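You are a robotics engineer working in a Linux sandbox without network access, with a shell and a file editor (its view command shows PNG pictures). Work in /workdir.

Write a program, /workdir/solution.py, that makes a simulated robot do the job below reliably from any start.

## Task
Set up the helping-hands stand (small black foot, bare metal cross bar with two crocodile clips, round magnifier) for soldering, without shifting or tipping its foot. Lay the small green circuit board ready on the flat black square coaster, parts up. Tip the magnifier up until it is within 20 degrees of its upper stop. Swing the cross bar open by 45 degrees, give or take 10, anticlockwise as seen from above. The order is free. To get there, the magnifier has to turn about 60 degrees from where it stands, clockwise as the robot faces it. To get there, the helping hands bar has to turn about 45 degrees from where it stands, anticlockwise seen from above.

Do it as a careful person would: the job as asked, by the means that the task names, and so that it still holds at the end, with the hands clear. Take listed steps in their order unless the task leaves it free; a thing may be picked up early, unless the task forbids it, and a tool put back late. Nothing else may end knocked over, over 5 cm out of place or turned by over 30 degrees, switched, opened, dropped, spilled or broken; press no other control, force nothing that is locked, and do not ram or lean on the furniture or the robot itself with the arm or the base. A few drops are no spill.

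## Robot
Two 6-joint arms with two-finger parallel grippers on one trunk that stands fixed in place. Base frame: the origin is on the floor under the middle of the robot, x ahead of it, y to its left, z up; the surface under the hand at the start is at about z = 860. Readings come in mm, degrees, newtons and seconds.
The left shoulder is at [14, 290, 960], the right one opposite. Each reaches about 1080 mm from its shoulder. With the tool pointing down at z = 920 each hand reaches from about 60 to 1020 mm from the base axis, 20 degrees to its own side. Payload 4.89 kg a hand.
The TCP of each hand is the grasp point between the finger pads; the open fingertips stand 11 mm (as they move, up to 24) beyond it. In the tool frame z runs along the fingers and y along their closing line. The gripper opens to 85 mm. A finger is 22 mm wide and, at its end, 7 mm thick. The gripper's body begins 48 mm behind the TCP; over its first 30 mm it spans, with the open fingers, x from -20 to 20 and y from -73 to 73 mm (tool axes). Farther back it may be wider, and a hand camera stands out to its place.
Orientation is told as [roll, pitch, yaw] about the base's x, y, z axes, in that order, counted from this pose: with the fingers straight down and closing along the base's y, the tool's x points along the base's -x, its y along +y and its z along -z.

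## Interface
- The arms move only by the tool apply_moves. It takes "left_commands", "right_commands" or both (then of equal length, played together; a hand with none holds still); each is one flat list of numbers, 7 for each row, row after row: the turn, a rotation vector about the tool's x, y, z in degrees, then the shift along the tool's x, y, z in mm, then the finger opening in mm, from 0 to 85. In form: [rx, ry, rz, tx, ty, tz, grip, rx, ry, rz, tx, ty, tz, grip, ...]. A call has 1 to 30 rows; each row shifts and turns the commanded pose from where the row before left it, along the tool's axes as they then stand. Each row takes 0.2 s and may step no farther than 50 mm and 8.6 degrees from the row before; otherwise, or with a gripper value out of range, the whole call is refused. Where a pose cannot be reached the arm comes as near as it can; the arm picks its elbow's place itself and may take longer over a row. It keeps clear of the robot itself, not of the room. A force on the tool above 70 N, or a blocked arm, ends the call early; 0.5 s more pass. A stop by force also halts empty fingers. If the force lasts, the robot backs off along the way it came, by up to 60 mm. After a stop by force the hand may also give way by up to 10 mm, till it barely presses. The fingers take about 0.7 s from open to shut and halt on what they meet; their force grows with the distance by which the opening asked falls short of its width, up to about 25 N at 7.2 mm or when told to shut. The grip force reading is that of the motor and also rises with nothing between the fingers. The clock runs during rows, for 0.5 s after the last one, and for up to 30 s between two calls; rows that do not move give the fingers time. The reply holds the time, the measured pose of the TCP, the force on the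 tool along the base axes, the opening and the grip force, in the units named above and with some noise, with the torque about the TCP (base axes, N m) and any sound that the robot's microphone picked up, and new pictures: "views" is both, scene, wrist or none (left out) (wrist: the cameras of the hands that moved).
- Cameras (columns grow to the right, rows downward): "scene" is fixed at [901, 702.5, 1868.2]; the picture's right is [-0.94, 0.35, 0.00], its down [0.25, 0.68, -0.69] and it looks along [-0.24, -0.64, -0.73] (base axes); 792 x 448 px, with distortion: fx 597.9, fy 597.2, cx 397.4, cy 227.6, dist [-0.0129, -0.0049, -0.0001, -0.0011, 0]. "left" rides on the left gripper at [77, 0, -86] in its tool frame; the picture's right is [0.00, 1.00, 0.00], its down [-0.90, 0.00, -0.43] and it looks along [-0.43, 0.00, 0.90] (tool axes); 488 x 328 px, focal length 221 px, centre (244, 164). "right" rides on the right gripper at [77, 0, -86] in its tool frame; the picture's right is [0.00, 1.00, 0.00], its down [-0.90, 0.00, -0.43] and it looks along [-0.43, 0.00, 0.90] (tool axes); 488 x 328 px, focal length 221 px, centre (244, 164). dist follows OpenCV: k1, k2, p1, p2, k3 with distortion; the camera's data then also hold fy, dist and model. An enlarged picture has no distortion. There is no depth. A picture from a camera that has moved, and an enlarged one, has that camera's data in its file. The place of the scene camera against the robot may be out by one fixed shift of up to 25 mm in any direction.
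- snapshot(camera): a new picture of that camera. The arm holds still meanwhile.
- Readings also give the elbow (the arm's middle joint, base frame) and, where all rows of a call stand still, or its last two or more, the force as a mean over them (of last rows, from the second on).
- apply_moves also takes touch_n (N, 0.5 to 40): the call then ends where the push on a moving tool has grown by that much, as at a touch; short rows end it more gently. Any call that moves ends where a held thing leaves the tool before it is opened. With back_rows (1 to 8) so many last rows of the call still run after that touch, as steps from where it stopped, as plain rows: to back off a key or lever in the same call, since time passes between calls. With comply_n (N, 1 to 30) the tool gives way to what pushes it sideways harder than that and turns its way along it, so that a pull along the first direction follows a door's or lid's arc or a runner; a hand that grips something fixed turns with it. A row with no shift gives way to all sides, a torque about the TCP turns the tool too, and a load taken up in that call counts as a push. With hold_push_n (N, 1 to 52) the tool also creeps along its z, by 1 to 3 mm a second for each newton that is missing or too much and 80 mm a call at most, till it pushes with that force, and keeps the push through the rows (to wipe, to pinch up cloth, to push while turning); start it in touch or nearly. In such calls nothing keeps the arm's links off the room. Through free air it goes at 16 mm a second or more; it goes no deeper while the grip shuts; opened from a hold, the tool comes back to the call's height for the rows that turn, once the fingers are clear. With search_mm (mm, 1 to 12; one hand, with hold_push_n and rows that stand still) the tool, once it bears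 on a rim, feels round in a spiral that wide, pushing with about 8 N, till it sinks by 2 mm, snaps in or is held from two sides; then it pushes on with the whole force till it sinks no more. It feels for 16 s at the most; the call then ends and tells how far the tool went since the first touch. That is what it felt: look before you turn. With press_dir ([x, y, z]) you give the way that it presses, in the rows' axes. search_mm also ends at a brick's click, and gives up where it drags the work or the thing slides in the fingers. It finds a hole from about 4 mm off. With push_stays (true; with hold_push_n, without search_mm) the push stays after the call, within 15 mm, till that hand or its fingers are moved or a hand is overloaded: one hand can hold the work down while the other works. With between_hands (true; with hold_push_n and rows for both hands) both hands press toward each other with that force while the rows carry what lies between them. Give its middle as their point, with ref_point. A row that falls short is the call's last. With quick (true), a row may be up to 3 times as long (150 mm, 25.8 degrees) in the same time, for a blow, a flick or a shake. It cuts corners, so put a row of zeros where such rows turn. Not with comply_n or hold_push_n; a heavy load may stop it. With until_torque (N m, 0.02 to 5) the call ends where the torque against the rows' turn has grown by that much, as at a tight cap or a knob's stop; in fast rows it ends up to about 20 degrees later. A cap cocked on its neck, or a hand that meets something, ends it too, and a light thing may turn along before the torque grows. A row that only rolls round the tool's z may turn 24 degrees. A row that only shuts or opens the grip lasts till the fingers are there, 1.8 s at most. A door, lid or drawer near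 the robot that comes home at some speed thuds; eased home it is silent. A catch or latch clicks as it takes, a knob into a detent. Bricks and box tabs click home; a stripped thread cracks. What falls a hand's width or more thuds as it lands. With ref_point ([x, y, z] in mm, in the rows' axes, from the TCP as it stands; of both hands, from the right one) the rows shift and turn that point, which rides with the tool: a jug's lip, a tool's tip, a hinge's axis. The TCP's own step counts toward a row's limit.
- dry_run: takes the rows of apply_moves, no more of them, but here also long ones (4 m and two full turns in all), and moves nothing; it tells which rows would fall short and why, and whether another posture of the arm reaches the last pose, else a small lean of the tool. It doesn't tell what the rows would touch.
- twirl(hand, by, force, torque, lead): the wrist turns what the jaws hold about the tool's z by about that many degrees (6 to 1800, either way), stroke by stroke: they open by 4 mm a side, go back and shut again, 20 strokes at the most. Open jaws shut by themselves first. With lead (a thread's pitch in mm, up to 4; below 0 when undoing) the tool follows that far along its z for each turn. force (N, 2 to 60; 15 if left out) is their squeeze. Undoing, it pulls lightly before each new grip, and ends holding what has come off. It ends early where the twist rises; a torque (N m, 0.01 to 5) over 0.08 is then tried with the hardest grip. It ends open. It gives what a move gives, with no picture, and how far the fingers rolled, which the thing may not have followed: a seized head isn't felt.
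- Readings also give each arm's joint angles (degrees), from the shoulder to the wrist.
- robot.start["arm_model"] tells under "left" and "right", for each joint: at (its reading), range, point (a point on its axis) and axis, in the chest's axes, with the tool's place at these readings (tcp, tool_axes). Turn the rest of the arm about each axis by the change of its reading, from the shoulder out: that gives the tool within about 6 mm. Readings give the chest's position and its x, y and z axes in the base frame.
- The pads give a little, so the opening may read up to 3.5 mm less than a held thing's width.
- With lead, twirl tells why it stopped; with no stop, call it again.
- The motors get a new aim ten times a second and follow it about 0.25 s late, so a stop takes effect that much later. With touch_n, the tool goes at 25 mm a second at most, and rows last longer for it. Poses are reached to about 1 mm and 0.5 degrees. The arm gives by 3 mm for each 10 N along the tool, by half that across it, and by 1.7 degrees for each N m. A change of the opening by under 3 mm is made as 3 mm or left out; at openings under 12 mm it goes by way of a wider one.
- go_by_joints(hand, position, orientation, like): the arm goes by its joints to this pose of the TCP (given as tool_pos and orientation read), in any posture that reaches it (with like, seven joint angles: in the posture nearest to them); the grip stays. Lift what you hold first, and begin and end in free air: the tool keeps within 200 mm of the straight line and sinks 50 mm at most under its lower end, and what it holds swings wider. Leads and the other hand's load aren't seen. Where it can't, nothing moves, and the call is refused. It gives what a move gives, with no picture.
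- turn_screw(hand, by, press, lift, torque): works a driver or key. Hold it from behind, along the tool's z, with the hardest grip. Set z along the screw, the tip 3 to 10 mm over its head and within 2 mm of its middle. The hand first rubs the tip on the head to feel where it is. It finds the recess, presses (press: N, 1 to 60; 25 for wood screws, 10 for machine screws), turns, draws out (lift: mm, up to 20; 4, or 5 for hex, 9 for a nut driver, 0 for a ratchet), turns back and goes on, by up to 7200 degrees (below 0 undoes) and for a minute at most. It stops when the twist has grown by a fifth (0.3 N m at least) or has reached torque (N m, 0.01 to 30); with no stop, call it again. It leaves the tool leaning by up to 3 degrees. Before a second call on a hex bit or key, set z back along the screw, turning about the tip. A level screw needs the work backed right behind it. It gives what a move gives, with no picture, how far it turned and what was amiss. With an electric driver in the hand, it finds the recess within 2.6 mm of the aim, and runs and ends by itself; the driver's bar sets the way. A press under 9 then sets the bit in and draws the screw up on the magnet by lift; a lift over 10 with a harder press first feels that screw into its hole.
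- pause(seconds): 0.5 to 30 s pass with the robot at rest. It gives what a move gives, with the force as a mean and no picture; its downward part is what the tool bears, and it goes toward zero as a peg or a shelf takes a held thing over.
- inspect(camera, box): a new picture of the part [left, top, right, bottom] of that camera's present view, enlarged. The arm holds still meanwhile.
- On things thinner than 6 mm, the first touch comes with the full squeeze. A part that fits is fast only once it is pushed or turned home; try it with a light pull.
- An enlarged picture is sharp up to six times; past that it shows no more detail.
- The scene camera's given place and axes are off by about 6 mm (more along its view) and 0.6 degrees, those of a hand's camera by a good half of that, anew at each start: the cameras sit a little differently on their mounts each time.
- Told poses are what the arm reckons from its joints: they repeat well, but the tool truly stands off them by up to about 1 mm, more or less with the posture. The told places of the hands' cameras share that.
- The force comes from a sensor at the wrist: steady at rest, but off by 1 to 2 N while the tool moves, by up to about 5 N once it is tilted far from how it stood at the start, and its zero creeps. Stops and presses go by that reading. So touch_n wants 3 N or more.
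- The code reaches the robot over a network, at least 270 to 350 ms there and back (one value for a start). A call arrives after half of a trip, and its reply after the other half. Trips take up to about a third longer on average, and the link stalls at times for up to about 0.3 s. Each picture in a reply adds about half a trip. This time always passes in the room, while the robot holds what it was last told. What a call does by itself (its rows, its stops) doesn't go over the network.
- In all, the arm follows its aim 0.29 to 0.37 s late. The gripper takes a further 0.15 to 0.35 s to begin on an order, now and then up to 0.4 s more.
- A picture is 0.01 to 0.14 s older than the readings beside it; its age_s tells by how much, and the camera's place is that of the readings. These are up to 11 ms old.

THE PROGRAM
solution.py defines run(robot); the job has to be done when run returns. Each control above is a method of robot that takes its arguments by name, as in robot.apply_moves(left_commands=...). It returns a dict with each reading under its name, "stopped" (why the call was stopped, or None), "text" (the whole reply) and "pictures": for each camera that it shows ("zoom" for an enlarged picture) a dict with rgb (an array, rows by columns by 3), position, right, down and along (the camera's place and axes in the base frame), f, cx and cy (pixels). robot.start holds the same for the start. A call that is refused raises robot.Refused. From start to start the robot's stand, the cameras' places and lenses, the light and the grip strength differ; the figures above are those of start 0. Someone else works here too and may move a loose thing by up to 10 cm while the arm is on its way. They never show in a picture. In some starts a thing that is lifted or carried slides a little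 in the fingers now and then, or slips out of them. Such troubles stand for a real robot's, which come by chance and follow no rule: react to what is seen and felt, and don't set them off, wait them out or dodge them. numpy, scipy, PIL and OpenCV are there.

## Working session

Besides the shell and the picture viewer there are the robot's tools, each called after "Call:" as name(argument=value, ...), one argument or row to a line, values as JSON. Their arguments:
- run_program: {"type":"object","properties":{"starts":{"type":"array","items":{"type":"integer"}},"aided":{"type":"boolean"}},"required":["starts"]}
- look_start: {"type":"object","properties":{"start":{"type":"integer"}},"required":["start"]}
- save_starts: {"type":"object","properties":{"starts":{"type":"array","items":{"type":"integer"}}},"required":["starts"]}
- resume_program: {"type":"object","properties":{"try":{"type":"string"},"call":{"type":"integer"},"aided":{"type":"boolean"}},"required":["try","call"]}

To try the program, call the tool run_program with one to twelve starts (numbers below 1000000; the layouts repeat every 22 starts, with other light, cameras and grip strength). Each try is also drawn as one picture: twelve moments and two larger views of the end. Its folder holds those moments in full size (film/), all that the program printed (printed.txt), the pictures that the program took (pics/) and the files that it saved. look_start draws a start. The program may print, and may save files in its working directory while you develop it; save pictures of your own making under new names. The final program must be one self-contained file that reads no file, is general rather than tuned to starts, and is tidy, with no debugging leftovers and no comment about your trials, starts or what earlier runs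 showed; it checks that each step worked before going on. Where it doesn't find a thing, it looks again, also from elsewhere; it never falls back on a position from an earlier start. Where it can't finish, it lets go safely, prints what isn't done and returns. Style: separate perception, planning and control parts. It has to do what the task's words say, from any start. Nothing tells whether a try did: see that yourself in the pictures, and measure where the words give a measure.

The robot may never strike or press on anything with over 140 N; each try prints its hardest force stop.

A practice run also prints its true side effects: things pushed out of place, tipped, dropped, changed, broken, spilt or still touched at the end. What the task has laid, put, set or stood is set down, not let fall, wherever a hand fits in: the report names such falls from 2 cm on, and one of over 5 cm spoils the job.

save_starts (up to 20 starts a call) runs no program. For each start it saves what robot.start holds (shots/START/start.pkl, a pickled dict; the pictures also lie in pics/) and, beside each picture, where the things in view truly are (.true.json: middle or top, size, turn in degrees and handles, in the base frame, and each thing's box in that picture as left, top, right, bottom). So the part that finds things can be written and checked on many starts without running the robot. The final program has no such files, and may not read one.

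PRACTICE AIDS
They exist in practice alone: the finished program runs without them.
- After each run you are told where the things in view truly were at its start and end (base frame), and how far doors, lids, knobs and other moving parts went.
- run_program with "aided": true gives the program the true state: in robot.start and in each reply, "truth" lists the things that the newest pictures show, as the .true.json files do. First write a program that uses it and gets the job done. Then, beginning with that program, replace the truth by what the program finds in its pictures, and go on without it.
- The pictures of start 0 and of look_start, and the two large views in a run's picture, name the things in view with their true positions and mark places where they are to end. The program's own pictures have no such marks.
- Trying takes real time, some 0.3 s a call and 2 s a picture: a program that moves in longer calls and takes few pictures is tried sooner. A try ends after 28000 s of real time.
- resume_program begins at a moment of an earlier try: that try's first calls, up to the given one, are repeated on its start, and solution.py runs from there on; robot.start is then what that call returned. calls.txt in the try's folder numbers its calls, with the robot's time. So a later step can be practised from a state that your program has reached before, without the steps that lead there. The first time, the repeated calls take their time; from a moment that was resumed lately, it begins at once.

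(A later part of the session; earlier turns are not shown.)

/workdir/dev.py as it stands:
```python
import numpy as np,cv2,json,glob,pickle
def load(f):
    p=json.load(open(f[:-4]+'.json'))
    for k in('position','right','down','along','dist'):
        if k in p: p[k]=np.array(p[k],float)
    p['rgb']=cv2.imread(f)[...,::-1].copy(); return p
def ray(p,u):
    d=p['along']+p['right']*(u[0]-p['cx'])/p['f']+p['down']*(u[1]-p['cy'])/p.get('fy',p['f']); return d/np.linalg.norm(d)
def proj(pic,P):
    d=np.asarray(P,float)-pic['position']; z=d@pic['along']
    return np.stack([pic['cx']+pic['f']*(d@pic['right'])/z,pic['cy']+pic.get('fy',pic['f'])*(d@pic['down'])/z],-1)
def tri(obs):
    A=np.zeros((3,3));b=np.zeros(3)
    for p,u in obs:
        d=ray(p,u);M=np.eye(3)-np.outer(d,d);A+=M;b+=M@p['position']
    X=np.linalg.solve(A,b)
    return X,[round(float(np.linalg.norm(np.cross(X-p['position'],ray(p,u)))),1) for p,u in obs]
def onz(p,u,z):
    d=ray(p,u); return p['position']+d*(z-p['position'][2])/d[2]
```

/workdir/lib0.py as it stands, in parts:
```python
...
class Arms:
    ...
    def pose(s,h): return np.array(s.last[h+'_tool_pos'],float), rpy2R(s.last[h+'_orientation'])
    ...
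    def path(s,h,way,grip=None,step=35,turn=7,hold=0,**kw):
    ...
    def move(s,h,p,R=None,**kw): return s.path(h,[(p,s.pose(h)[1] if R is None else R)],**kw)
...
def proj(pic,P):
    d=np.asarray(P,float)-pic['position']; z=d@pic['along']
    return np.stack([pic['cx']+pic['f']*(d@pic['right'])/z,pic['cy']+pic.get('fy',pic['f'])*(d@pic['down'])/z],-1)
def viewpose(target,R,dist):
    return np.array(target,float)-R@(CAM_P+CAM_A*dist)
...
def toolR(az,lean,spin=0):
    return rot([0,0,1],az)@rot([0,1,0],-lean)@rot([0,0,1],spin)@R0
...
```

Call:
run_program(
  starts=[0],
  aided=true,
)

```text
start 0: the program ran to its end; ended at 32 s after 21 calls; force stops 0; side effects: none; picture: runs/004_start0/film.png
truly, at the start (base frame, mm): green circuit board middle [725.0, -130.0, 867.0], turned -90.0 degrees; circuit board coaster middle [872.0, 53.0, 861.0], turned -57.0 degrees; magnifier middle [850.0, -32.0, 992.0], turned to -0.0 degrees (shut -40.0, open 70.0); helping hands bar middle [842.0, -81.0, 942.0], turned to 0.0 degrees (shut -90.0, open 90.0); laptop lid middle [678.0, -373.0, 985.0], turned to 101.8 degrees (shut 0.0, open 135.0); ctrl key middle [525.0, -244.0, 871.0], slid to -0.0 (shut 0.0, open 1.0); shift key middle [544.0, -254.0, 871.0], slid to -0.0 (shut 0.0, open 1.0); fn key middle [524.0, -266.0, 871.0], slid to -0.0 (shut 0.0, open 1.0); caps key middle [564.0, -249.0, 871.0], slid to -0.0 (shut 0.0, open 1.0); rig wire middle [588.0, -52.0, 916.0]; tab key middle [583.0, -247.0, 871.0], slid to -0.0 (shut 0.0, open 1.0); menu key middle [524.0, -285.0, 871.0], slid to -0.0 (shut 0.0, open 1.0); z key middle [544.0, -285.0, 871.0], slid to -0.0 (shut 0.0, open 1.0); a key middle [563.0, -276.0, 871.0], slid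 to -0.0 (shut 0.0, open 1.0); q key middle [583.0, -271.0, 871.0], slid to -0.0 (shut 0.0, open 1.0); tick key middle [603.0, -242.0, 871.0], slid to -0.0 (shut 0.0, open 1.0)
truly, at the end (base frame, mm): green circuit board middle [725.0, -130.0, 867.0], turned -90.0 degrees; circuit board coaster middle [872.0, 53.0, 861.0], turned -57.0 degrees; magnifier middle [858.0, -33.0, 994.0], turned to 3.5 degrees (shut -40.0, open 70.0); helping hands bar middle [846.0, -80.0, 942.0], turned to -0.2 degrees (shut -90.0, open 90.0); crocodile clip jaw middle [830.0, -27.0, 919.0], turned to -0.0 degrees (shut 0.0, open 25.0); crocodile clip jaw middle [856.0, -93.0, 952.0], turned to -0.0 degrees (shut 0.0, open 25.0); crocodile clip middle [835.0, -33.0, 919.0], turned to -0.2 degrees (shut -50.0, open 50.0); crocodile clip middle [854.0, -100.0, 948.0], turned to -0.4 degrees (shut -50.0, open 50.0); rig wire middle [731.0, 66.0, 901.0]; encoder wire middle [737.0, 80.0, 887.0]; rig wire middle [652.0, -51.0, 908.0]; rig wire middle [647.0, -47.0, 909.0]; helping hands stand middle [845.0, -86.0, 893.0], turned -104.0 degrees; rig wire middle [646.0, -61.0, 905.0]; gear motor middle [750.0, 78.0, 872.0], turned -115.0 degrees; motor driver board middle [677.0, 4.0, 882.0], turned -102.0 degrees
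truly, parts that move: magnifier turns from -40 (shut) to 70 (open) degrees: -0 at the start, -0 to 5.3 on the way, 3.5 at the end; helping hands bar turns from -90 (shut) to 90 (open) degrees: 0 at the start, -0.3 to 0 on the way, -0.2 at the end; laptop lid turns from 0 (shut) to 135 (open) degrees: 101.8 at the start, 101.8 to 101.8 on the way, 101.8 at the end; ctrl key slides from 0 (shut) to 1 (open) mm: -0 at the start, -0 to -0 on the way, -0 at the end; shift key slides from 0 (shut) to 1 (open) mm: -0 at the start, -0 to -0 on the way, -0 at the end; fn key slides from 0 (shut) to 1 (open) mm: -0 at the start, -0 to -0 on the way, -0 at the end; caps key slides from 0 (shut) to 1 (open) mm: -0 at the start, -0 to -0 on the way, -0 at the end; tab key slides from 0 (shut) to 1 (open) mm: -0 at the start, -0 to -0 on the way, -0 at the end
BAR (0.0, [842.0, -81.0, 942.0], [842.0, -89.0, 938.0], [0.0, 0.0, 1.0])
left t 9.4 at [829.   -5.  974.7] [0.3, -45.0, -15.2] err [ 0.2 -0.7  0.3] F [1.6, -3.0, -4.0] T [0.3, -0.12, 0.24] w 0.0 19.8
-5 MAG (0.1, [850.0, -32.0, 993.0], [846.0, -63.0, 964.0], [0.99, -0.14, 0.0]) BAR (-0.0, [842.0, -81.0, 942.0], [842.0, -89.0, 939.0], [0.0, 0.0, 1.0])
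left t 12.6 at [829.   -5.5 983.8] [0.3, -45.0, -15.2] err [ 0.4 -0.1  0.1] F [1.6, -3.1, -2.9] T [0.36, -0.1, 0.31] w 0.0 20.1
5 MAG (2.9, [852.0, -36.0, 996.0], [847.0, -64.0, 965.0], [0.98, -0.17, 0.0]) BAR (-0.1, [843.0, -83.0, 943.0], [843.0, -90.0, 939.0], [0.0, -0.02, 1.0])
left t 15.7 at [828.   -7.4 992.6] [-0.4, -44.9, -14.7] err [-0.3  0.6 -0.1] F [1.7, -2.8, -3.5] T [0.3, -0.08, 0.23] w 0.0 20.9
15 MAG (4.1, [853.0, -41.0, 999.0], [848.0, -67.0, 966.0], [0.98, -0.2, 0.0]) BAR (-0.2, [843.0, -85.0, 944.0], [843.0, -92.0, 940.0], [-0.01, -0.05, 1.0])
left t 18.8 at [ 827.5  -11.5 1001. ] [-0.4, -44.9, -14.7] err [-0.2  0.6 -0.1] F [1.0, -3.0, -3.8] T [0.31, -0.2, 0.28] w 0.0 20.2
25 MAG (5.0, [854.0, -47.0, 1002.0], [849.0, -71.0, 968.0], [0.97, -0.23, 0.0]) BAR (-0.3, [844.0, -87.0, 945.0], [843.0, -95.0, 940.0], [-0.02, -0.09, 1.0])
left t 21.9 at [ 827.1  -18.2 1009. ] [0.3, -44.9, -15.2] err [ 0.2 -0.7  0.4] F [1.8, -2.5, -2.9] T [0.3, -0.08, 0.22] w 0.0 19.9
35 MAG (5.1, [853.0, -54.0, 1005.0], [848.0, -77.0, 970.0], [0.97, -0.24, 0.0]) BAR (-0.3, [843.0, -92.0, 946.0], [842.0, -99.0, 941.0], [-0.04, -0.14, 0.99])
left t 24.9 at [ 826.2  -24.5 1015.2] [0.3, -45.0, -15.1] err [ 0.2 -0.3  0.2] F [1.7, -2.1, -2.1] T [0.28, -0.1, 0.23] w 0.0 20.0
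45 MAG (5.2, [851.0, -61.0, 1008.0], [847.0, -82.0, 972.0], [0.97, -0.24, 0.0]) BAR (-0.2, [842.0, -96.0, 947.0], [841.0, -103.0, 942.0], [-0.05, -0.19, 0.98])
left t 28.0 at [ 824.5  -31.8 1020.1] [-0.5, -45.4, -14.6] err [-0.4  0.1 -0.1] F [1.2, -2.7, -2.7] T [0.31, -0.13, 0.27] w 0.0 20.0
55 MAG (5.3, [850.0, -68.0, 1010.0], [845.0, -87.0, 973.0], [0.97, -0.24, 0.0]) BAR (-0.2, [841.0, -100.0, 947.0], [840.0, -107.0, 942.0], [-0.06, -0.23, 0.97])
left t 29.7 at [ 825.8  -27.5 1017.8] [0.3, -44.9, -15.7] err [ 0.4  0.5 -0. ] F [1.3, -3.0, -1.8] T [0.37, -0.03, 0.31] w 0.0 20.5
left t 31.6 at [ 784.2  -17.3 1060.4] [0.3, -45.0, -15.1] err [-0.3 -0.3  0.2] F [1.3, -3.0, -2.2] T [0.33, -0.08, 0.24] w 0.0 19.7
 MAG (3.5, [858.0, -33.0, 994.0], [852.0, -61.0, 964.0], [0.97, -0.24, 0.0]) BAR (-0.2, [846.0, -80.0, 942.0], [845.0, -88.0, 938.0], [0.0, 0.0, 1.0])
```

```bash
cd /workdir; cat > cloud.py <<'E'
from dev import *
import itertools
sift=cv2.SIFT_create(4000,contrastThreshold=0.02)
V=[]
for s in range(40):
    T={}
    for c in ('scene','left','right'):
        for t in json.load(open(f'shots/{s}/pics/000_{c}.true.json'))['things']: T.setdefault(t['name'],t)
    off=np.array(T['helping hands bar']['pivot'])-[842,-89,938]
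    p=load(f'shots/{s}/pics/000_scene.png'); p['position']=p['position']-off
    g=cv2.resize(cv2.cvtColor(p['rgb'],cv2.COLOR_RGB2GRAY),None,fx=2,fy=2,interpolation=cv2.INTER_CUBIC)
    k,d=sift.detectAndCompute(g,None); u=(np.array([a.pt for a in k])+.5)/2-.5
    n=cv2.undistortPoints(u[:,None],np.array([[p['f'],0,p['cx']],[0,p['fy'],p['cy']],[0,0,1]]),p['dist'])[:,0]
    r=p['along']+n[:,:1]*p['right']+n[:,1:]*p['down']; r/=np.linalg.norm(r,axis=1)[:,None]
    V.append((p,r,d,u))
bf=cv2.BFMatcher();P=[]
for a,b in itertools.combinations(V,2):
    B=np.linalg.norm(a[0]['position']-b[0]['position'])
    if not 200<B<500: continue
    for m,n in bf.knnMatch(a[2],b[2],k=2):
        if m.distance>.65*n.distance: continue
        r1,r2=a[1][m.queryIdx],b[1][m.trainIdx]
        t=np.linalg.lstsq(np.c_[r1,-r2],b[0]['position']-a[0]['position'],rcond=None)[0]
        X1=a[0]['position']+t[0]*r1;X2=b[0]['position']+t[1]*r2
        if np.linalg.norm(X1-X2)<8 and r1@r2<.975: P.append((X1+X2)/2)
np.save('cloud.npy',P);print(len(P))
E
time python3 cloud.py; python3 -c "import matplotlib; print(matplotlib.__version__)"
cat > t2.py <<'E'
import numpy as np,cv2
P=np.load('cloud.npy');P=P[np.argsort(P[:,2])]
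im=np.full((900,1300,3),255,np.uint8)
for x,y,z in P:
    if 820<z<1300:
        c=cv2.applyColorMap(np.uint8([[np.clip((z-860)/400*255,0,255)]]),cv2.COLORMAP_TURBO)[0,0]
        cv2.circle(im,(int(600-y),int(1300-x)),2,tuple(int(v) for v in c),-1)
for x in range(400,1300,100): cv2.line(im,(0,1300-x),(1300,1300-x),(200,200,200));cv2.putText(im,str(x),(0,1300-x),0,.5,0)
for y in range(-700,600,100): cv2.line(im,(600-y,0),(600-y,900),(200,200,200));cv2.putText(im,str(y),(600-y,890),0,.5,0)
for i,z in enumerate(range(860,1261,50)):
    c=cv2.applyColorMap(np.uint8([[(z-860)/400*255]]),cv2.COLORMAP_TURBO)[0,0];cv2.putText(im,str(z),(1230,20+i*20),0,.6,tuple(int(v) for v in c),2)
cv2.imwrite('v/a.png',im)
E
python3 t2.py
```

```text
1337
real	0m26.285s
user	0m44.696s
sys	0m1.420s
Traceback (most recent call last):
  File "<string>", line 1, in <module>
    import matplotlib; print(matplotlib.__version__)
    ^^^^^^^^^^^^^^^^^
ModuleNotFoundError: No module named 'matplotlib'
```

View /workdir/v/a.png

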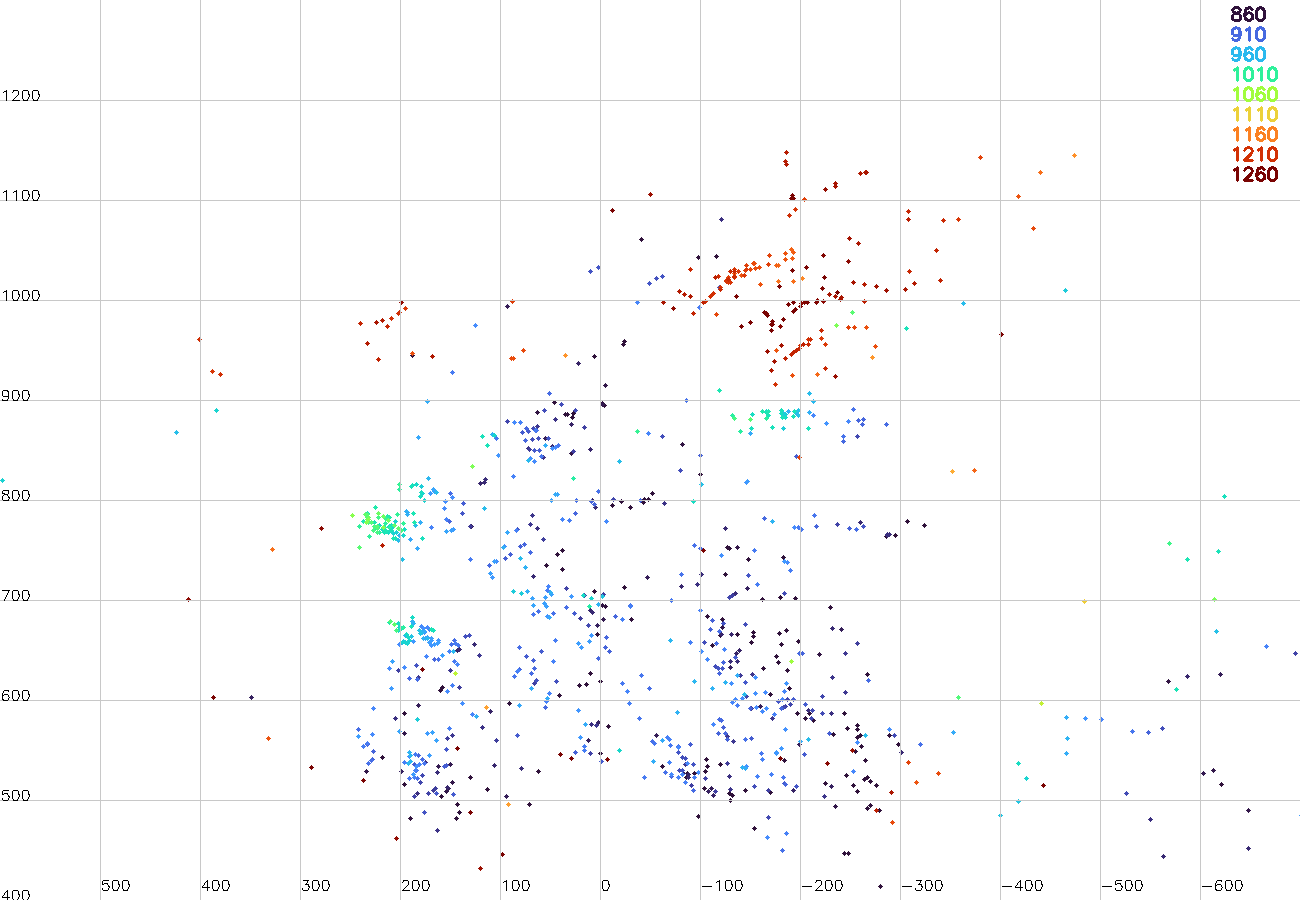

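```bash
cd /workdir; cat > solution.py <<'E'
import sys; sys.path.insert(0,'/workdir')
from lib0 import *
def run(robot):
    A=Arms(robot); out=[]
    def snap(h):
        r=robot.snapshot(camera=h); out.append((h,'full',A.pose(h),r['pictures'][h])); return r['pictures'][h]
    def zoom(h,pic,target,half):
        u=proj(pic,target); k=half*pic['f']/((np.array(target)-pic['position'])@pic['along'])
        box=[max(0,u[0]-k*1.49),max(0,u[1]-k),min(488,u[0]+k*1.49),min(328,u[1]+k)]
        z=robot.inspect(camera=h,box=[int(b) for b in box]); out.append((h,'zoom',A.pose(h),z['pictures']['zoom']))
    h='left'
    for p,R in (([600,200,1200],toolR(0,55)),([600,60,1200],toolR(0,55)),([600,-50,1250],toolR(-15,55)),([620,60,1080],toolR(0,55)),([650,200,1150],toolR(0,25)),([650,60,1150],toolR(0,25))):
        A.move(h,p,R); snap(h)
    S=np.array([843,-70,935.])
    for az,lean,spin,d in ((-10,20,0,230),(-8,42,0,220),(-50,35,0,220),(-50,10,0,240),(-90,20,0,230),(-85,40,0,230)):
        R=toolR(az,lean,spin); A.move(h,viewpose(S+[0,0,10],R,d),R); pic=snap(h)
        zoom(h,pic,[843,-85,890],42); zoom(h,pic,[843,-80,940],42); zoom(h,pic,[850,-35,990],42)
    R=toolR(-30,20); A.move(h,[700,0,1100],R)
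    for az,lean,d in ((-40,0,200),(-20,35,210),(-80,30,190)):
        R=toolR(az,lean); A.move(h,viewpose([725,-130,865],R,d),R); pic=snap(h); zoom(h,pic,[725,-130,865],42)
    pickle.dump(out,open('views.pkl','wb'))
E
```

```text
(no output)
```

Call:
run_program(
  starts=[0],
  aided=true,
)

```text
start 0: the program ran to its end; ended at 51 s after 52 calls; force stops 0; side effects: none; picture: runs/005_start0/film.png
truly, at the start (base frame, mm): green circuit board middle [725.0, -130.0, 867.0], turned -90.0 degrees; circuit board coaster middle [872.0, 53.0, 861.0], turned -57.0 degrees; magnifier middle [850.0, -32.0, 992.0], turned to -0.0 degrees (shut -40.0, open 70.0); helping hands bar middle [842.0, -81.0, 942.0], turned to 0.0 degrees (shut -90.0, open 90.0); laptop lid middle [678.0, -373.0, 985.0], turned to 101.8 degrees (shut 0.0, open 135.0); ctrl key middle [525.0, -244.0, 871.0], slid to -0.0 (shut 0.0, open 1.0); shift key middle [544.0, -254.0, 871.0], slid to -0.0 (shut 0.0, open 1.0); fn key middle [524.0, -266.0, 871.0], slid to -0.0 (shut 0.0, open 1.0); caps key middle [564.0, -249.0, 871.0], slid to -0.0 (shut 0.0, open 1.0); rig wire middle [588.0, -52.0, 916.0]; tab key middle [583.0, -247.0, 871.0], slid to -0.0 (shut 0.0, open 1.0); menu key middle [524.0, -285.0, 871.0], slid to -0.0 (shut 0.0, open 1.0); z key middle [544.0, -285.0, 871.0], slid to -0.0 (shut 0.0, open 1.0); a key middle [563.0, -276.0, 871.0], slid to -0.0 (shut 0.0, open 1.0); q key middle [583.0, -271.0, 871.0], slid to -0.0 (shut 0.0, open 1.0); tick key middle [603.0, -242.0, 871.0], slid to -0.0 (shut 0.0, open 1.0)
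truly, at the end (base frame, mm): green circuit board middle [725.0, -130.0, 867.0], turned -90.0 degrees; circuit board coaster middle [872.0, 53.0, 861.0], turned -57.0 degrees; magnifier middle [850.0, -32.0, 992.0], turned to -0.0 degrees (shut -40.0, open 70.0); helping hands bar middle [842.0, -81.0, 942.0], turned to 0.0 degrees (shut -90.0, open 90.0); rig wire middle [652.0, -51.0, 908.0]; rig wire middle [646.0, -61.0, 905.0]; rig wire middle [671.0, -76.0, 869.0]; rig wire middle [647.0, -47.0, 909.0]; connector lever middle [661.0, -128.0, 869.0], turned to -0.0 degrees (shut 0.0, open 85.0); connector lever middle [664.0, -133.0, 869.0], turned to -0.0 degrees (shut 0.0, open 85.0); connector lever middle [667.0, -138.0, 869.0], turned to -0.0 degrees (shut 0.0, open 85.0); unwired three-way connector middle [662.0, -134.0, 864.0], turned -60.0 degrees; motor driver board middle [677.0, 4.0, 882.0], turned -102.0 degrees; crocodile clip jaw middle [821.0, -31.0, 919.0], turned to -0.0 degrees (shut 0.0, open 25.0); crocodile clip middle [827.0, -36.0, 919.0], turned to -0.0 degrees (shut -50.0, open 50.0); connector lever middle [634.0, -146.0, 869.0], turned to -0.0 degrees (shut 0.0, open 85.0)
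truly, parts that move: magnifier turns from -40 (shut) to 70 (open) degrees: -0 at the start, -0 to -0 on the way, -0 at the end; helping hands bar turns from -90 (shut) to 90 (open) degrees: 0 at the start, 0 to 0 on the way, 0 at the end; laptop lid turns from 0 (shut) to 135 (open) degrees: 101.8 at the start, 101.8 to 101.8 on the way, 101.8 at the end; ctrl key slides from 0 (shut) to 1 (open) mm: -0 at the start, -0 to -0 on the way, -0 at the end; shift key slides from 0 (shut) to 1 (open) mm: -0 at the start, -0 to -0 on the way, -0 at the end; fn key slides from 0 (shut) to 1 (open) mm: -0 at the start, -0 to -0 on the way, -0 at the end; caps key slides from 0 (shut) to 1 (open) mm: -0 at the start, -0 to -0 on the way, -0 at the end; tab key slides from 0 (shut) to 1 (open) mm: -0 at the start, -0 to -0 on the way, -0 at the end
left t 2.4 at [ 599.5  200.1 1199.9] [-0.1, -54.8, 0.1] err [-0.5  0.1 -0.1] F [1.1, -4.6, -3.7] T [0.44, -0.36, 0.53] w 85.1 0.0
left t 4.7 at [ 600.7   59.2 1199.3] [-0.1, -55.2, 0.1] err [ 0.7 -0.8 -0.7] F [1.1, -4.4, -3.1] T [0.42, -0.29, 0.5] w 85.1 0.1
left t 6.9 at [ 599.9  -50.  1250.1] [0.7, -54.7, -15.4] err [-0.1  0.   0.1] F [1.9, -3.8, -2.7] T [0.31, -0.16, 0.36] w 85.1 0.0
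left t 9.5 at [ 620.5   59.2 1079.1] [-1.3, -55.3, 0.8] err [ 0.5 -0.8 -0.9] F [1.5, -4.3, -2.6] T [0.41, -0.22, 0.52] w 85.1 0.0
left t 11.9 at [ 650.1  200.1 1151.6] [0.2, -24.9, 0.1] err [0.1 0.1 1.6] F [0.4, -2.2, -1.8] T [0.32, -0.07, 0.13] w 85.1 0.0
left t 14.3 at [ 649.4   59.7 1148.7] [0.5, -24.8, -0.3] err [-0.6 -0.3 -1.3] F [0.7, -1.8, -1.2] T [0.27, 0.02, 0.09] w 85.1 0.1
left t 16.8 at [ 782.3  -59.9 1053.6] [-0.2, -20.3, -9.9] err [ 0.5 -0.7  1.8] F [-0.1, -1.3, -0.9] T [0.21, -0.07, 0.04] w 85.1 0.0
left t 20.3 at [ 755.2  -58.3 1016.3] [-0.2, -42.0, -7.9] err [-0.2 -0.6 -0.6] F [1.2, -3.0, -2.0] T [0.36, -0.08, 0.27] w 85.1 0.1
left t 24.4 at [ 791.9   -8.8 1027.2] [0.0, -34.9, -50.2] err [-0.3  0.7  0. ] F [2.1, -2.5, -0.7] T [0.28, 0.2, -0.02] w 85.1 0.1
left t 27.9 at [ 812.1  -32.9 1070. ] [0.2, -9.9, -49.9] err [ 0.3 -0.   0.8] F [0.6, -0.5, -0.7] T [0.05, 0.09, -0.02] w 85.1 0.0
left t 31.9 at [ 843.4   -7.7 1050.8] [0.0, -20.4, -89.9] err [ 0.4  0.1 -1. ] F [0.8, 0.6, 0.1] T [-0.06, 0.1, -0.05] w 85.1 0.0
left t 35.1 at [ 834.4   24.1 1024.6] [0.1, -39.6, -85.1] err [-0.3 -0.5  0.5] F [2.1, -1.1, 0.6] T [0.2, 0.25, -0.21] w 85.1 0.0
left t 39.6 at [6.998e+02 1.000e+00 1.100e+03] [-0.1, -20.3, -30.0] err [-0.2  1.   0. ] F [1.4, -0.9, -1.5] T [0.13, 0.13, -0.02] w 85.1 0.0
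left t 42.6 at [ 718.1 -124.2  960.1] [-0.1, 0.0, -40.1] err [-0.   0.   0.5] F [0.0, 0.4, -0.6] T [-0.06, 0.0, -0.01] w 85.1 0.1
left t 46.5 at [ 658.3 -106.3  940.9] [-0.2, -34.7, -20.1] err [-0.6 -0.3 -1.3] F [1.6, -1.6, -1.0] T [0.21, 0.11, 0.07] w 85.1 0.0
left t 50.1 at [716.9 -83.6 937.5] [0.2, -29.9, -79.9] err [0.  0.3 0.8] F [1.4, -1.3, -0.2] T [0.17, 0.15, -0.11] w 85.1 0.1
```

```bash
cd /workdir; ls runs/005_start0; python3 -c "
import pickle,cv2,numpy as np
V=pickle.load(open('runs/005_start0/views.pkl','rb'))
print([(i,v[1],round(v[3]['f'])) for i,v in enumerate(V)])
def M(ix,c,out,flip=True):
    ims=[np.ascontiguousarray(V[i][3]['rgb'][::-1,::-1,::-1]) for i in ix]
    for i,m in zip(ix,ims): cv2.putText(m,str(i),(3,15),0,.6,(0,255,255),2)
    cv2.imwrite(out,np.vstack([np.hstack(ims[i:i+c]) for i in range(0,len(ims),c)]))
M([0,1,2,3,4,5,31,33,35],3,'v/a.png')
M([i+k for i in (6,10,14,18,22,26) for k in (1,2,3)],3,'v/b.png')
"
```

```text
calls.txt
film
film.png
pics
printed.txt
solution.py
views.pkl
[(0, 'full', 221), (1, 'full', 221), (2, 'full', 221), (3, 'full', 221), (4, 'full', 221), (5, 'full', 221), (6, 'full', 221), (7, 'zoom', 1059), (8, 'zoom', 915), (9, 'zoom', 772), (10, 'full', 221), (11, 'zoom', 939), (12, 'zoom', 864), (13, 'zoom', 794), (14, 'full', 221), (15, 'zoom', 1008), (16, 'zoom', 892), (17, 'zoom', 698), (18, 'full', 221), (19, 'zoom', 1149), (20, 'zoom', 968), (21, 'zoom', 745), (22, 'full', 221), (23, 'zoom', 1083), (24, 'zoom', 930), (25, 'zoom', 675), (26, 'full', 221), (27, 'zoom', 1037), (28, 'zoom', 939), (29, 'zoom', 701), (30, 'full', 221), (31, 'zoom', 777), (32, 'full', 221), (33, 'zoom', 816), (34, 'full', 221), (35, 'zoom', 741)]
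```

View /workdir/v/a.png

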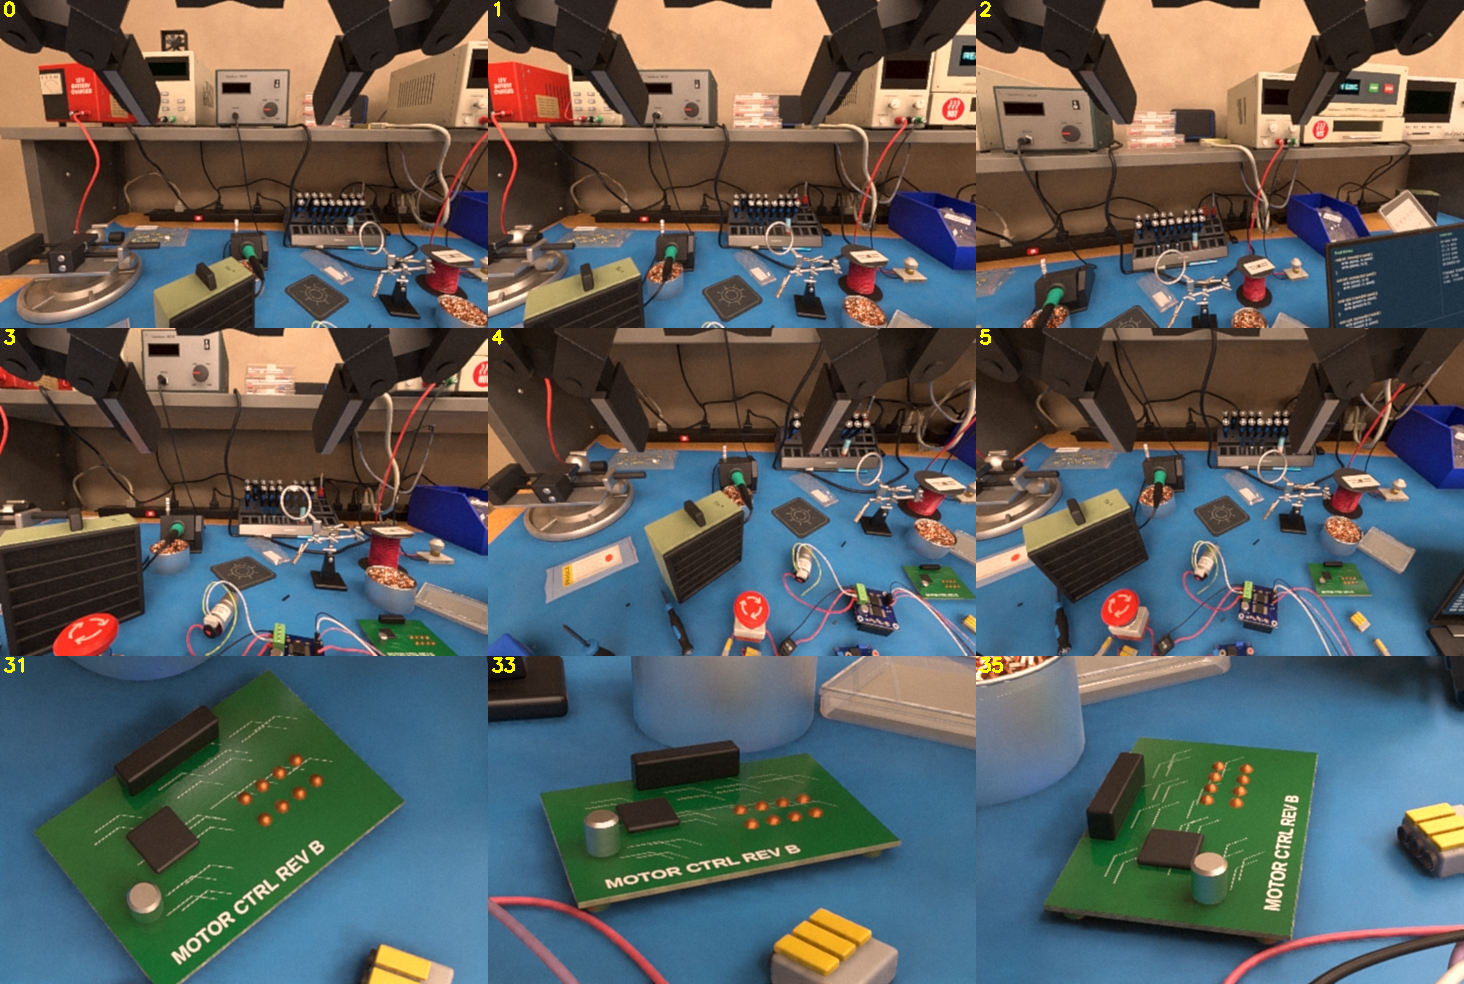

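View /workdir/v/b.png

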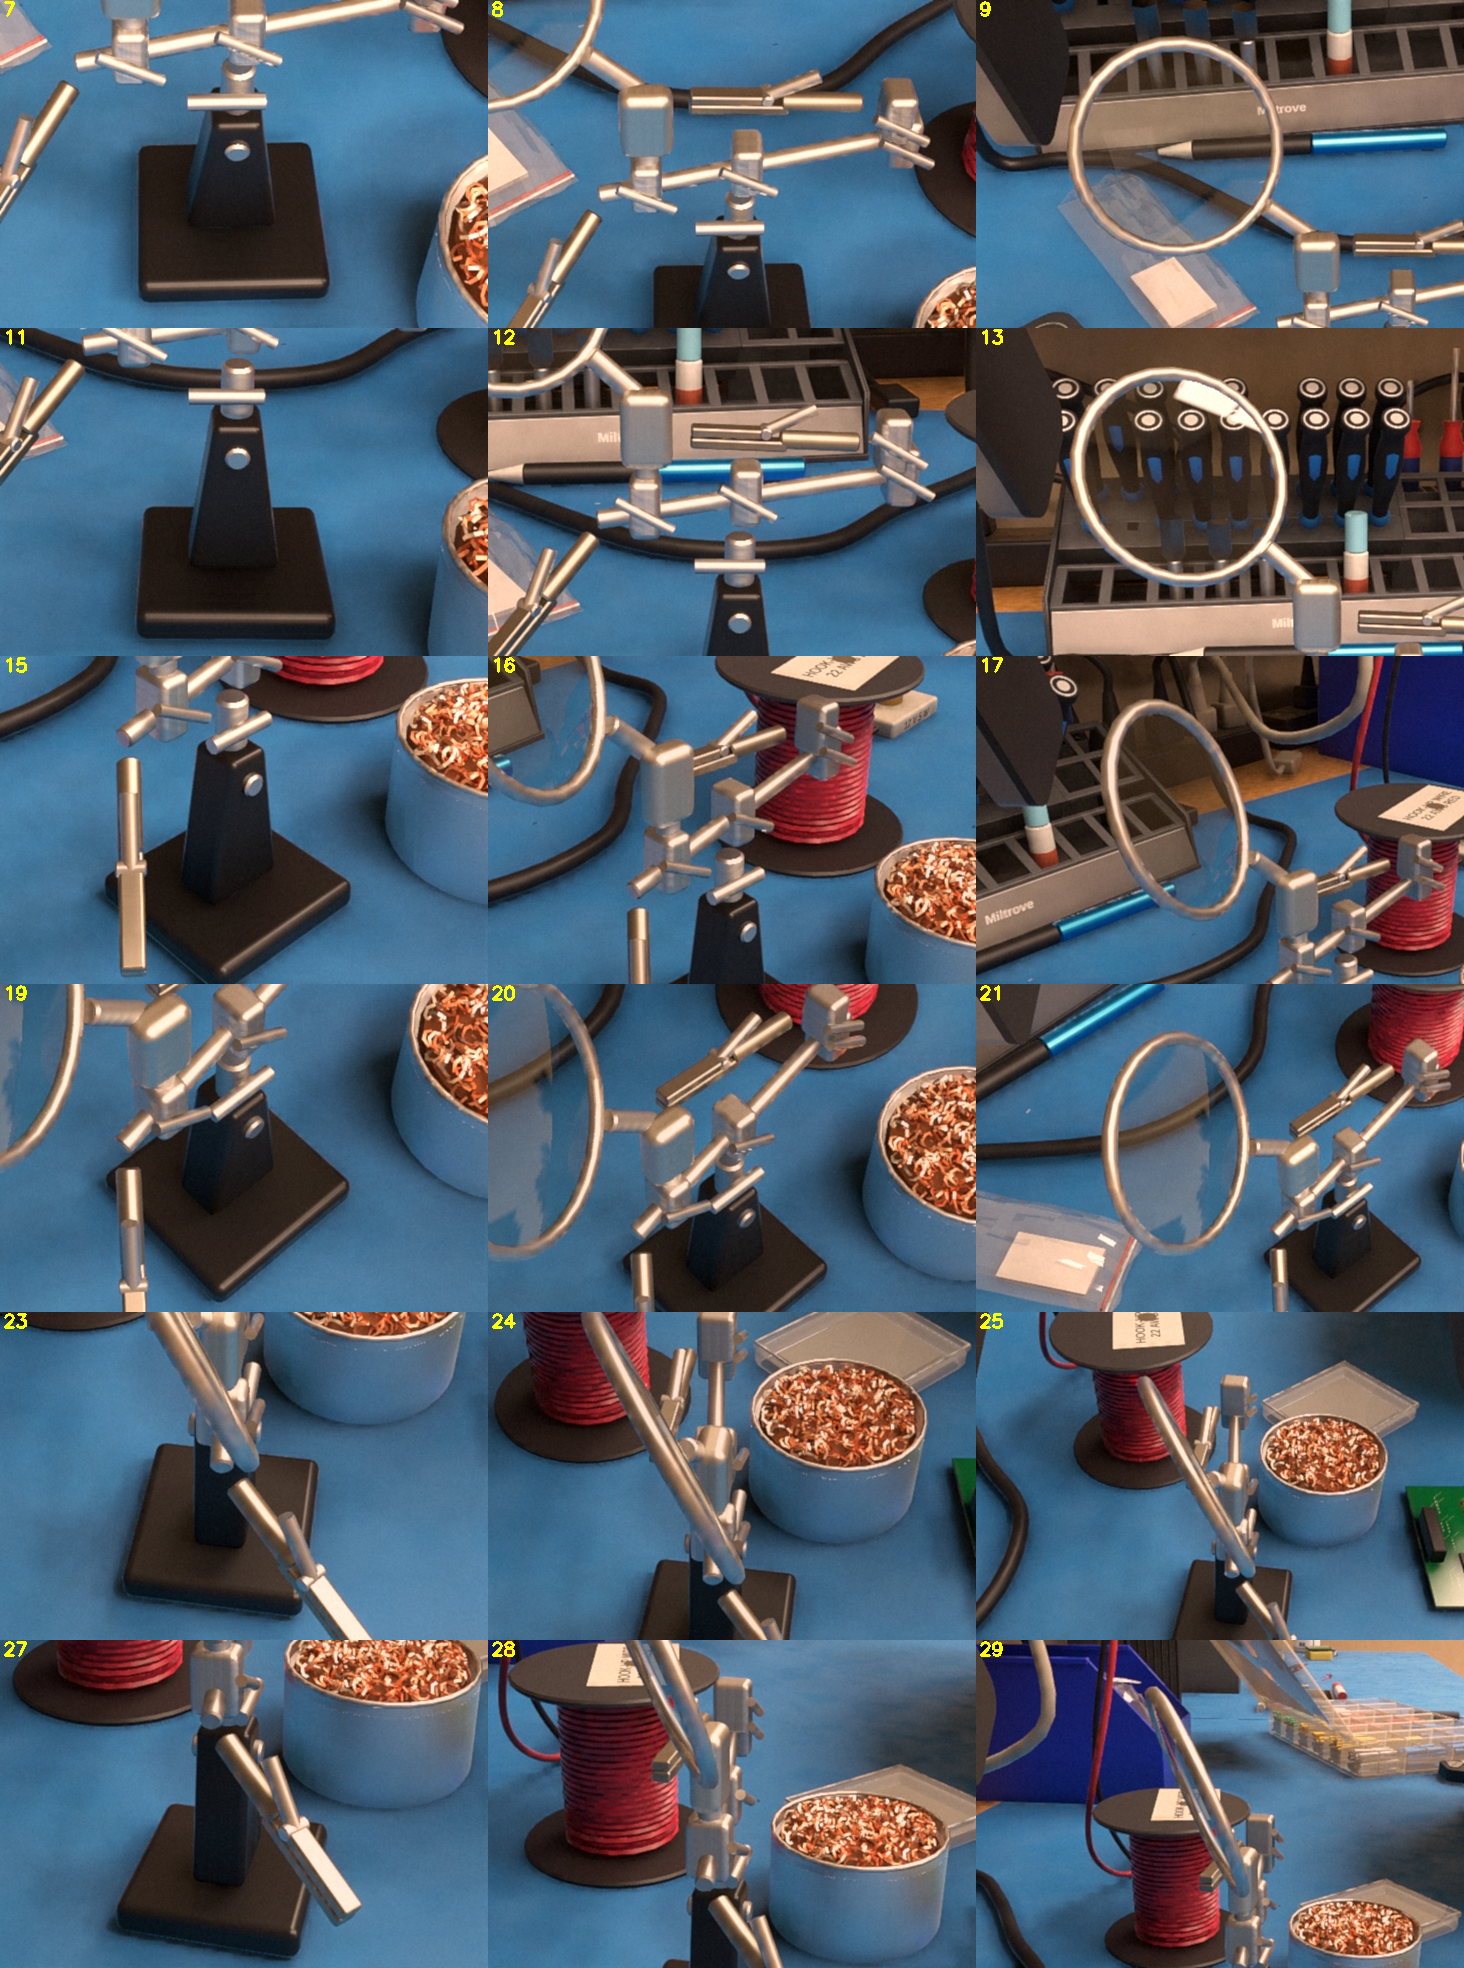

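```bash
cd /workdir; cat > t3.py <<'E'
from dev import *
from scipy.optimize import least_squares
from scipy.spatial.transform import Rotation as Rot
np.set_printoptions(precision=1,suppress=True)
V=pickle.load(open('runs/005_start0/views.pkl','rb'))
def U(i,X,Y): return i,np.array([487-X%488,327-Y%328],float)
pts={'screw':[(7,237,151),(8,737,271),(11,237,458),(12,740,623),(15,253,785),(16,748,932),(19,254,1127),(20,747,1218),(21,1359,1224)],
'wingL':[(7,188,102),(8,696,228),(11,189,397),(12,695,566),(15,213,747),(16,712,898),(19,218,1111),(20,716,1206),(27,210,1718)],
'wingR':[(7,267,102),(8,764,228),(11,265,397),(12,765,566),(15,268,716),(16,762,871),(19,271,1071),(20,761,1171)],
'barL':[(7,77,62),(8,600,191),(11,85,346),(12,599,519),(15,125,738),(16,635,889),(19,125,1144),(20,639,1231),(21,1277,1231),(24,713,1577)],
'postFL':[(7,189,226),(11,191,567),(15,213,903),(19,215,1213),(27,245,1885)],
'postFR':[(7,274,224),(11,276,566),(15,272,870),(19,273,1168)],
'postBL':[(15,183,880),(19,183,1190),(23,195,1544),(27,194,1880)],
'magtop':[(8,645,93),(12,646,397),(9,1317,239),(13,1317,586),(16,668,749),(17,1296,877),(19,155,1010),(20,668,1124),(21,1300,1146)],
'endtop':[(8,901,85),(12,898,414),(16,818,703),(17,1414,841),(20,826,995),(21,1420,1047),(24,721,1313),(25,1234,1381),(28,734,1682)],
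'midtop':[(8,748,135),(12,748,464),(16,733,787),(17,1350,906),(20,735,1104),(21,1349,1136)],
'clip1root':[(7,70,87),(8,595,215),(11,77,365),(12,590,537),(15,128,760),(16,637,911),(19,129,1170),(23,232,1483),(27,226,1738)],
'clip1tip':[(15,134,972),(27,347,1917)],
'clip2tip':[(8,690,101),(12,691,436),(20,660,1094),(21,1296,1128),(28,661,1772)],
'clip2root':[(8,862,102),(12,859,440),(16,785,732),(20,787,1015)],
'stemring':[(8,590,57),(9,1270,209),(12,597,357),(13,1268,549),(16,608,722),(17,1251,858),(20,607,1120),(21,1252,1145)],
'b0':[(31,35,832),(33,541,792),(35,1045,906)],'b1':[(31,268,669),(33,808,755),(35,1138,738)],'b2':[(31,405,799),(33,901,842),(35,1318,753)],'b3':[(33,581,904),(35,1294,936)],
'cap':[(31,144,898),(33,602,819),(35,1210,863)],
}
def cam(i,x):
    p=dict(V[i][3]);tp,TR=V[i][2]
    Q=TR@Rot.from_rotvec(np.radians(x[3:6])).as_matrix()@TR.T
    p['position']=p['position']+TR@x[:3]
    for k in('right','down','along'): p[k]=Q@p[k]
    return p
O={n:[U(*a) for a in o] for n,o in pts.items()}
def res(x):
    r=[]
    C={i:cam(i,x) for i in range(len(V))}
    for n,o in O.items():
        X,_=tri([(C[i],u) for i,u in o])
        for i,u in o: r+=list((proj(C[i],X)-u)/C[i]['f']*200)
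    return np.r_[r,x[:3]/8,x[3:]/.8]
s=least_squares(res,np.zeros(6),loss='soft_l1',f_scale=.5);x=s.x;print(x.round(2),np.std(s.fun))
C={i:cam(i,x) for i in range(len(V))}
a=np.radians(-8);F=np.array([[np.cos(a),np.sin(a),0],[-np.sin(a),np.cos(a),0],[0,0,1]]);O0=np.array([842,-89,860])
for n,o in O.items():
    X,e=tri([(C[i],u) for i,u in o]);print(n,X,F@(X-O0),e)
pickle.dump(C,open('C5.pkl','wb'))
rim={9:[(1075,140),(1279,150),(1177,44),(1175,246),(1105,70),(1250,218),(1252,76),(1104,216)],13:[(1078,465),(1281,490),(1170,374),(1188,580),(1105,397),(1256,556)],17:[(1150,706),(1200,912),(1108,780),(1245,845)],21:[(1180,1040),(1172,1248),(1108,1145),(1244,1145)],25:[(1146,1384),(1243,1570)],29:[(1152,1694),(1243,1883)]}
def res(x):
    n=np.array([np.cos(x[3])*np.cos(x[4]),np.cos(x[3])*np.sin(x[4]),np.sin(x[3])]);a=np.cross(n,[0,0,1]);a/=np.linalg.norm(a);b=np.cross(n,a)
    t=np.linspace(0,2*np.pi,4000)[:,None];Cc=x[:3]+x[5]*(a*np.cos(t)+b*np.sin(t));r=[]
    for k,l in rim.items():
        for q in l:
            i,u=U(k,*q);r.append(np.linalg.norm(proj(C[i],Cc)-u,axis=1).min())
    return np.array(r)
s=least_squares(res,[850,-32,992,-.4,0.3,27],diff_step=1e-4);print(s.x[:3],F@(s.x[:3]-O0),np.degrees(s.x[3:5]),s.x[5],s.fun.round(1))
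sc={'shelfedge_cable':[(0,300,126),(1,706,126),(3,238,392)],'greenbox_TR':[(0,292,70),(1,714,70),(2,1093,92)],'greenbox_BR':[(0,292,124),(1,714,125),(2,1097,146),(3,222,391)],'plug':[(0,235,117),(1,657,117),(2,1025,141),(3,162,381)],'knob':[(0,270,110),(1,692,110),(2,1070,133),(3,200,373)],
'fumehandle':[(0,205,268),(1,604,268),(3,76,517),(4,695,506),(5,1074,507)],'fume_FR':[(0,255,274),(1,666,274),(3,137,528),(4,741,505),(5,1132,505)],'fume_BR':[(0,232,257),(1,645,256),(4,721,489),(5,1121,489)],'fume_FL':[(1,555,314),(4,670,555),(5,1032,555)],
'estop':[(3,85,635),(4,750,607),(5,1120,603)],'ironback':[(0,252,258),(1,677,252),(3,176,527),(4,735,470),(5,1160,471)],'wool':[(1,665,272),(3,172,547),(5,1157,493)],'spool':[(0,452,257),(1,866,257),(2,1257,263),(3,392,531),(4,928,482),(5,1362,475)],
'bowl':[(0,462,306),(1,866,308),(2,1252,320),(3,391,576),(4,934,537),(5,1342,528)],'motorwire':[(3,222,582),(4,801,545),(5,1208,542)],'terminal':[(3,278,625),(4,862,587),(5,1251,584)],'redlead':[(1,905,122),(2,1283,144)],'whitecable':[(0,440,135),(1,858,135),(2,1245,153),(3,385,400)]}
for n,o in sc.items():
    X,e=tri([(C[i],u) for i,u in [U(*a) for a in o]]);print(n,X,e)
E
python3 t3.py
```

```text
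[ 0.1 -3.7  1.5  0.  -0.   0. ] 0.4613024575970648
screw [834.9 -85.4 903.7] [-7.5  2.5 43.7] [0.0, 0.4, 0.1, 0.3, 0.1, 0.1, 0.3, 0.2, 0.6]
wingL [840.7 -75.3 917.9] [-3.2 13.4 57.9] [1.0, 0.9, 0.7, 0.8, 1.1, 1.0, 2.0, 2.1, 5.2]
wingR [835.8 -92.  919.7] [-5.8 -3.9 59.7] [0.3, 0.2, 0.2, 0.1, 0.3, 0.3, 0.2, 0.2]
barL [843.  -50.3 932.8] [-4.4 38.5 72.8] [0.4, 0.9, 0.4, 0.2, 0.3, 0.1, 0.1, 0.4, 0.8, 0.3]
postFL [838.  -74.8 870.6] [-6.  13.5 10.6] [0.2, 0.6, 0.7, 0.6, 0.6]
postFR [835.8 -96.7 869. ] [-5.1 -8.5  9. ] [0.3, 0.4, 0.4, 0.3]
postBL [850.5 -76.3 869.8] [ 6.6 13.8  9.8] [0.8, 1.1, 0.6, 0.2]
magtop [843.2 -63.  964.7] [ -2.4  25.9 104.7] [0.4, 0.3, 0.1, 0.3, 0.4, 0.1, 1.0, 0.6, 0.9]
endtop [ 842.7 -126.1  956.9] [  5.9 -36.6  96.9] [1.3, 1.0, 0.4, 0.7, 0.6, 0.8, 1.1, 0.4, 0.7]
midtop [843.6 -88.6 945.3] [ 1.5  0.6 85.3] [1.2, 0.1, 0.6, 0.9, 0.5, 0.2]
clip1root [840.  -47.9 929. ] [-7.7 40.4 69. ] [0.5, 0.4, 0.2, 0.3, 0.3, 0.1, 0.4, 1.1, 0.6]
clip1tip [813.9 -20.7 907.4] [-37.3  63.7  47.4] [0.2, 0.2]
clip2tip [856.9 -76.3 949.1] [13.  14.7 89.1] [0.8, 0.6, 1.4, 1.0, 0.8]
clip2root [ 850.1 -120.   947.8] [ 12.3 -29.6  87.8] [0.4, 0.1, 0.7, 0.8]
stemring [849.1 -50.9 973.1] [  1.7  38.7 113.1] [0.4, 0.8, 0.7, 0.3, 0.9, 0.2, 0.5, 0.2]
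b0 [752.6 -90.1 864.9] [-88.4 -13.6   4.9] [0.1, 0.5, 0.4]
b1 [ 753.  -169.2  863.6] [-77.  -91.8   3.6] [0.2, 0.2, 0.2]
b2 [ 698.6 -168.9  864.1] [-130.9  -99.     4.1] [0.3, 0.1, 0.3]
b3 [698.4 -90.3 864.6] [-142.1  -21.2    4.6] [0.3, 0.3]
cap [717.6 -99.6 873.7] [-121.7  -27.8   13.7] [0.3, 0.3, 0.1]
[850.9 -30.6 992.4] [  0.7  59.1 132.4] [-21.1  19.3] 25.957920184669995 [0.  0.9 0.6 3.1 2.5 0.7 0.7 1.9 0.6 0.6 0.2 1.1 1.5 3.  0.2 1.2 1.  0.2
 2.8 0.2 0.4 1.5 0.8 3.1 0.4 3.6]
shelfedge_cable [ 929.    84.6 1182.4] [2.6, 20.1, 21.2]
greenbox_TR [ 975.5   93.7 1300.4] [1.4, 3.1, 2.0]
greenbox_BR [ 971.2   94.3 1190.6] [2.7, 3.4, 6.1, 3.3]
plug [ 974.7  215.1 1206.1] [2.1, 1.1, 2.8, 0.5]
knob [ 971.3  139.5 1220.4] [1.9, 1.4, 2.1, 0.6]
fumehandle [762.5 245.5 990.4] [4.1, 14.7, 5.2, 1.0, 5.9]
fume_FR [781.9 177.3 970.6] [2.1, 25.7, 11.8, 6.0, 7.1]
fume_BR [834.5 213.5 962.7] [2.4, 11.2, 2.1, 7.5]
fume_FL [695.9 261.5 979.6] [13.5, 6.3, 7.4]
estop [660.  175.4 925.2] [1.0, 1.5, 2.2]
ironback [936.4 182.4 916.7] [18.0, 9.7, 5.8, 13.1, 7.2]
wool [902.8 188.5 890.9] [2.7, 2.3, 0.9]
spool [ 912.2 -228.1  920.2] [8.6, 3.7, 4.5, 5.3, 15.3, 10.2]
bowl [ 802.5 -161.7  892. ] [4.6, 3.5, 4.4, 1.6, 11.9, 2.5]
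motorwire [770.   79.9 898.6] [3.4, 4.7, 4.1]
terminal [696.   17.9 902.3] [2.5, 1.9, 3.3]
redlead [ 928.3 -286.6 1193.6] [0.8, 0.8]
whitecable [ 945.9 -207.5 1169.4] [2.5, 1.8, 5.2, 4.4]
```

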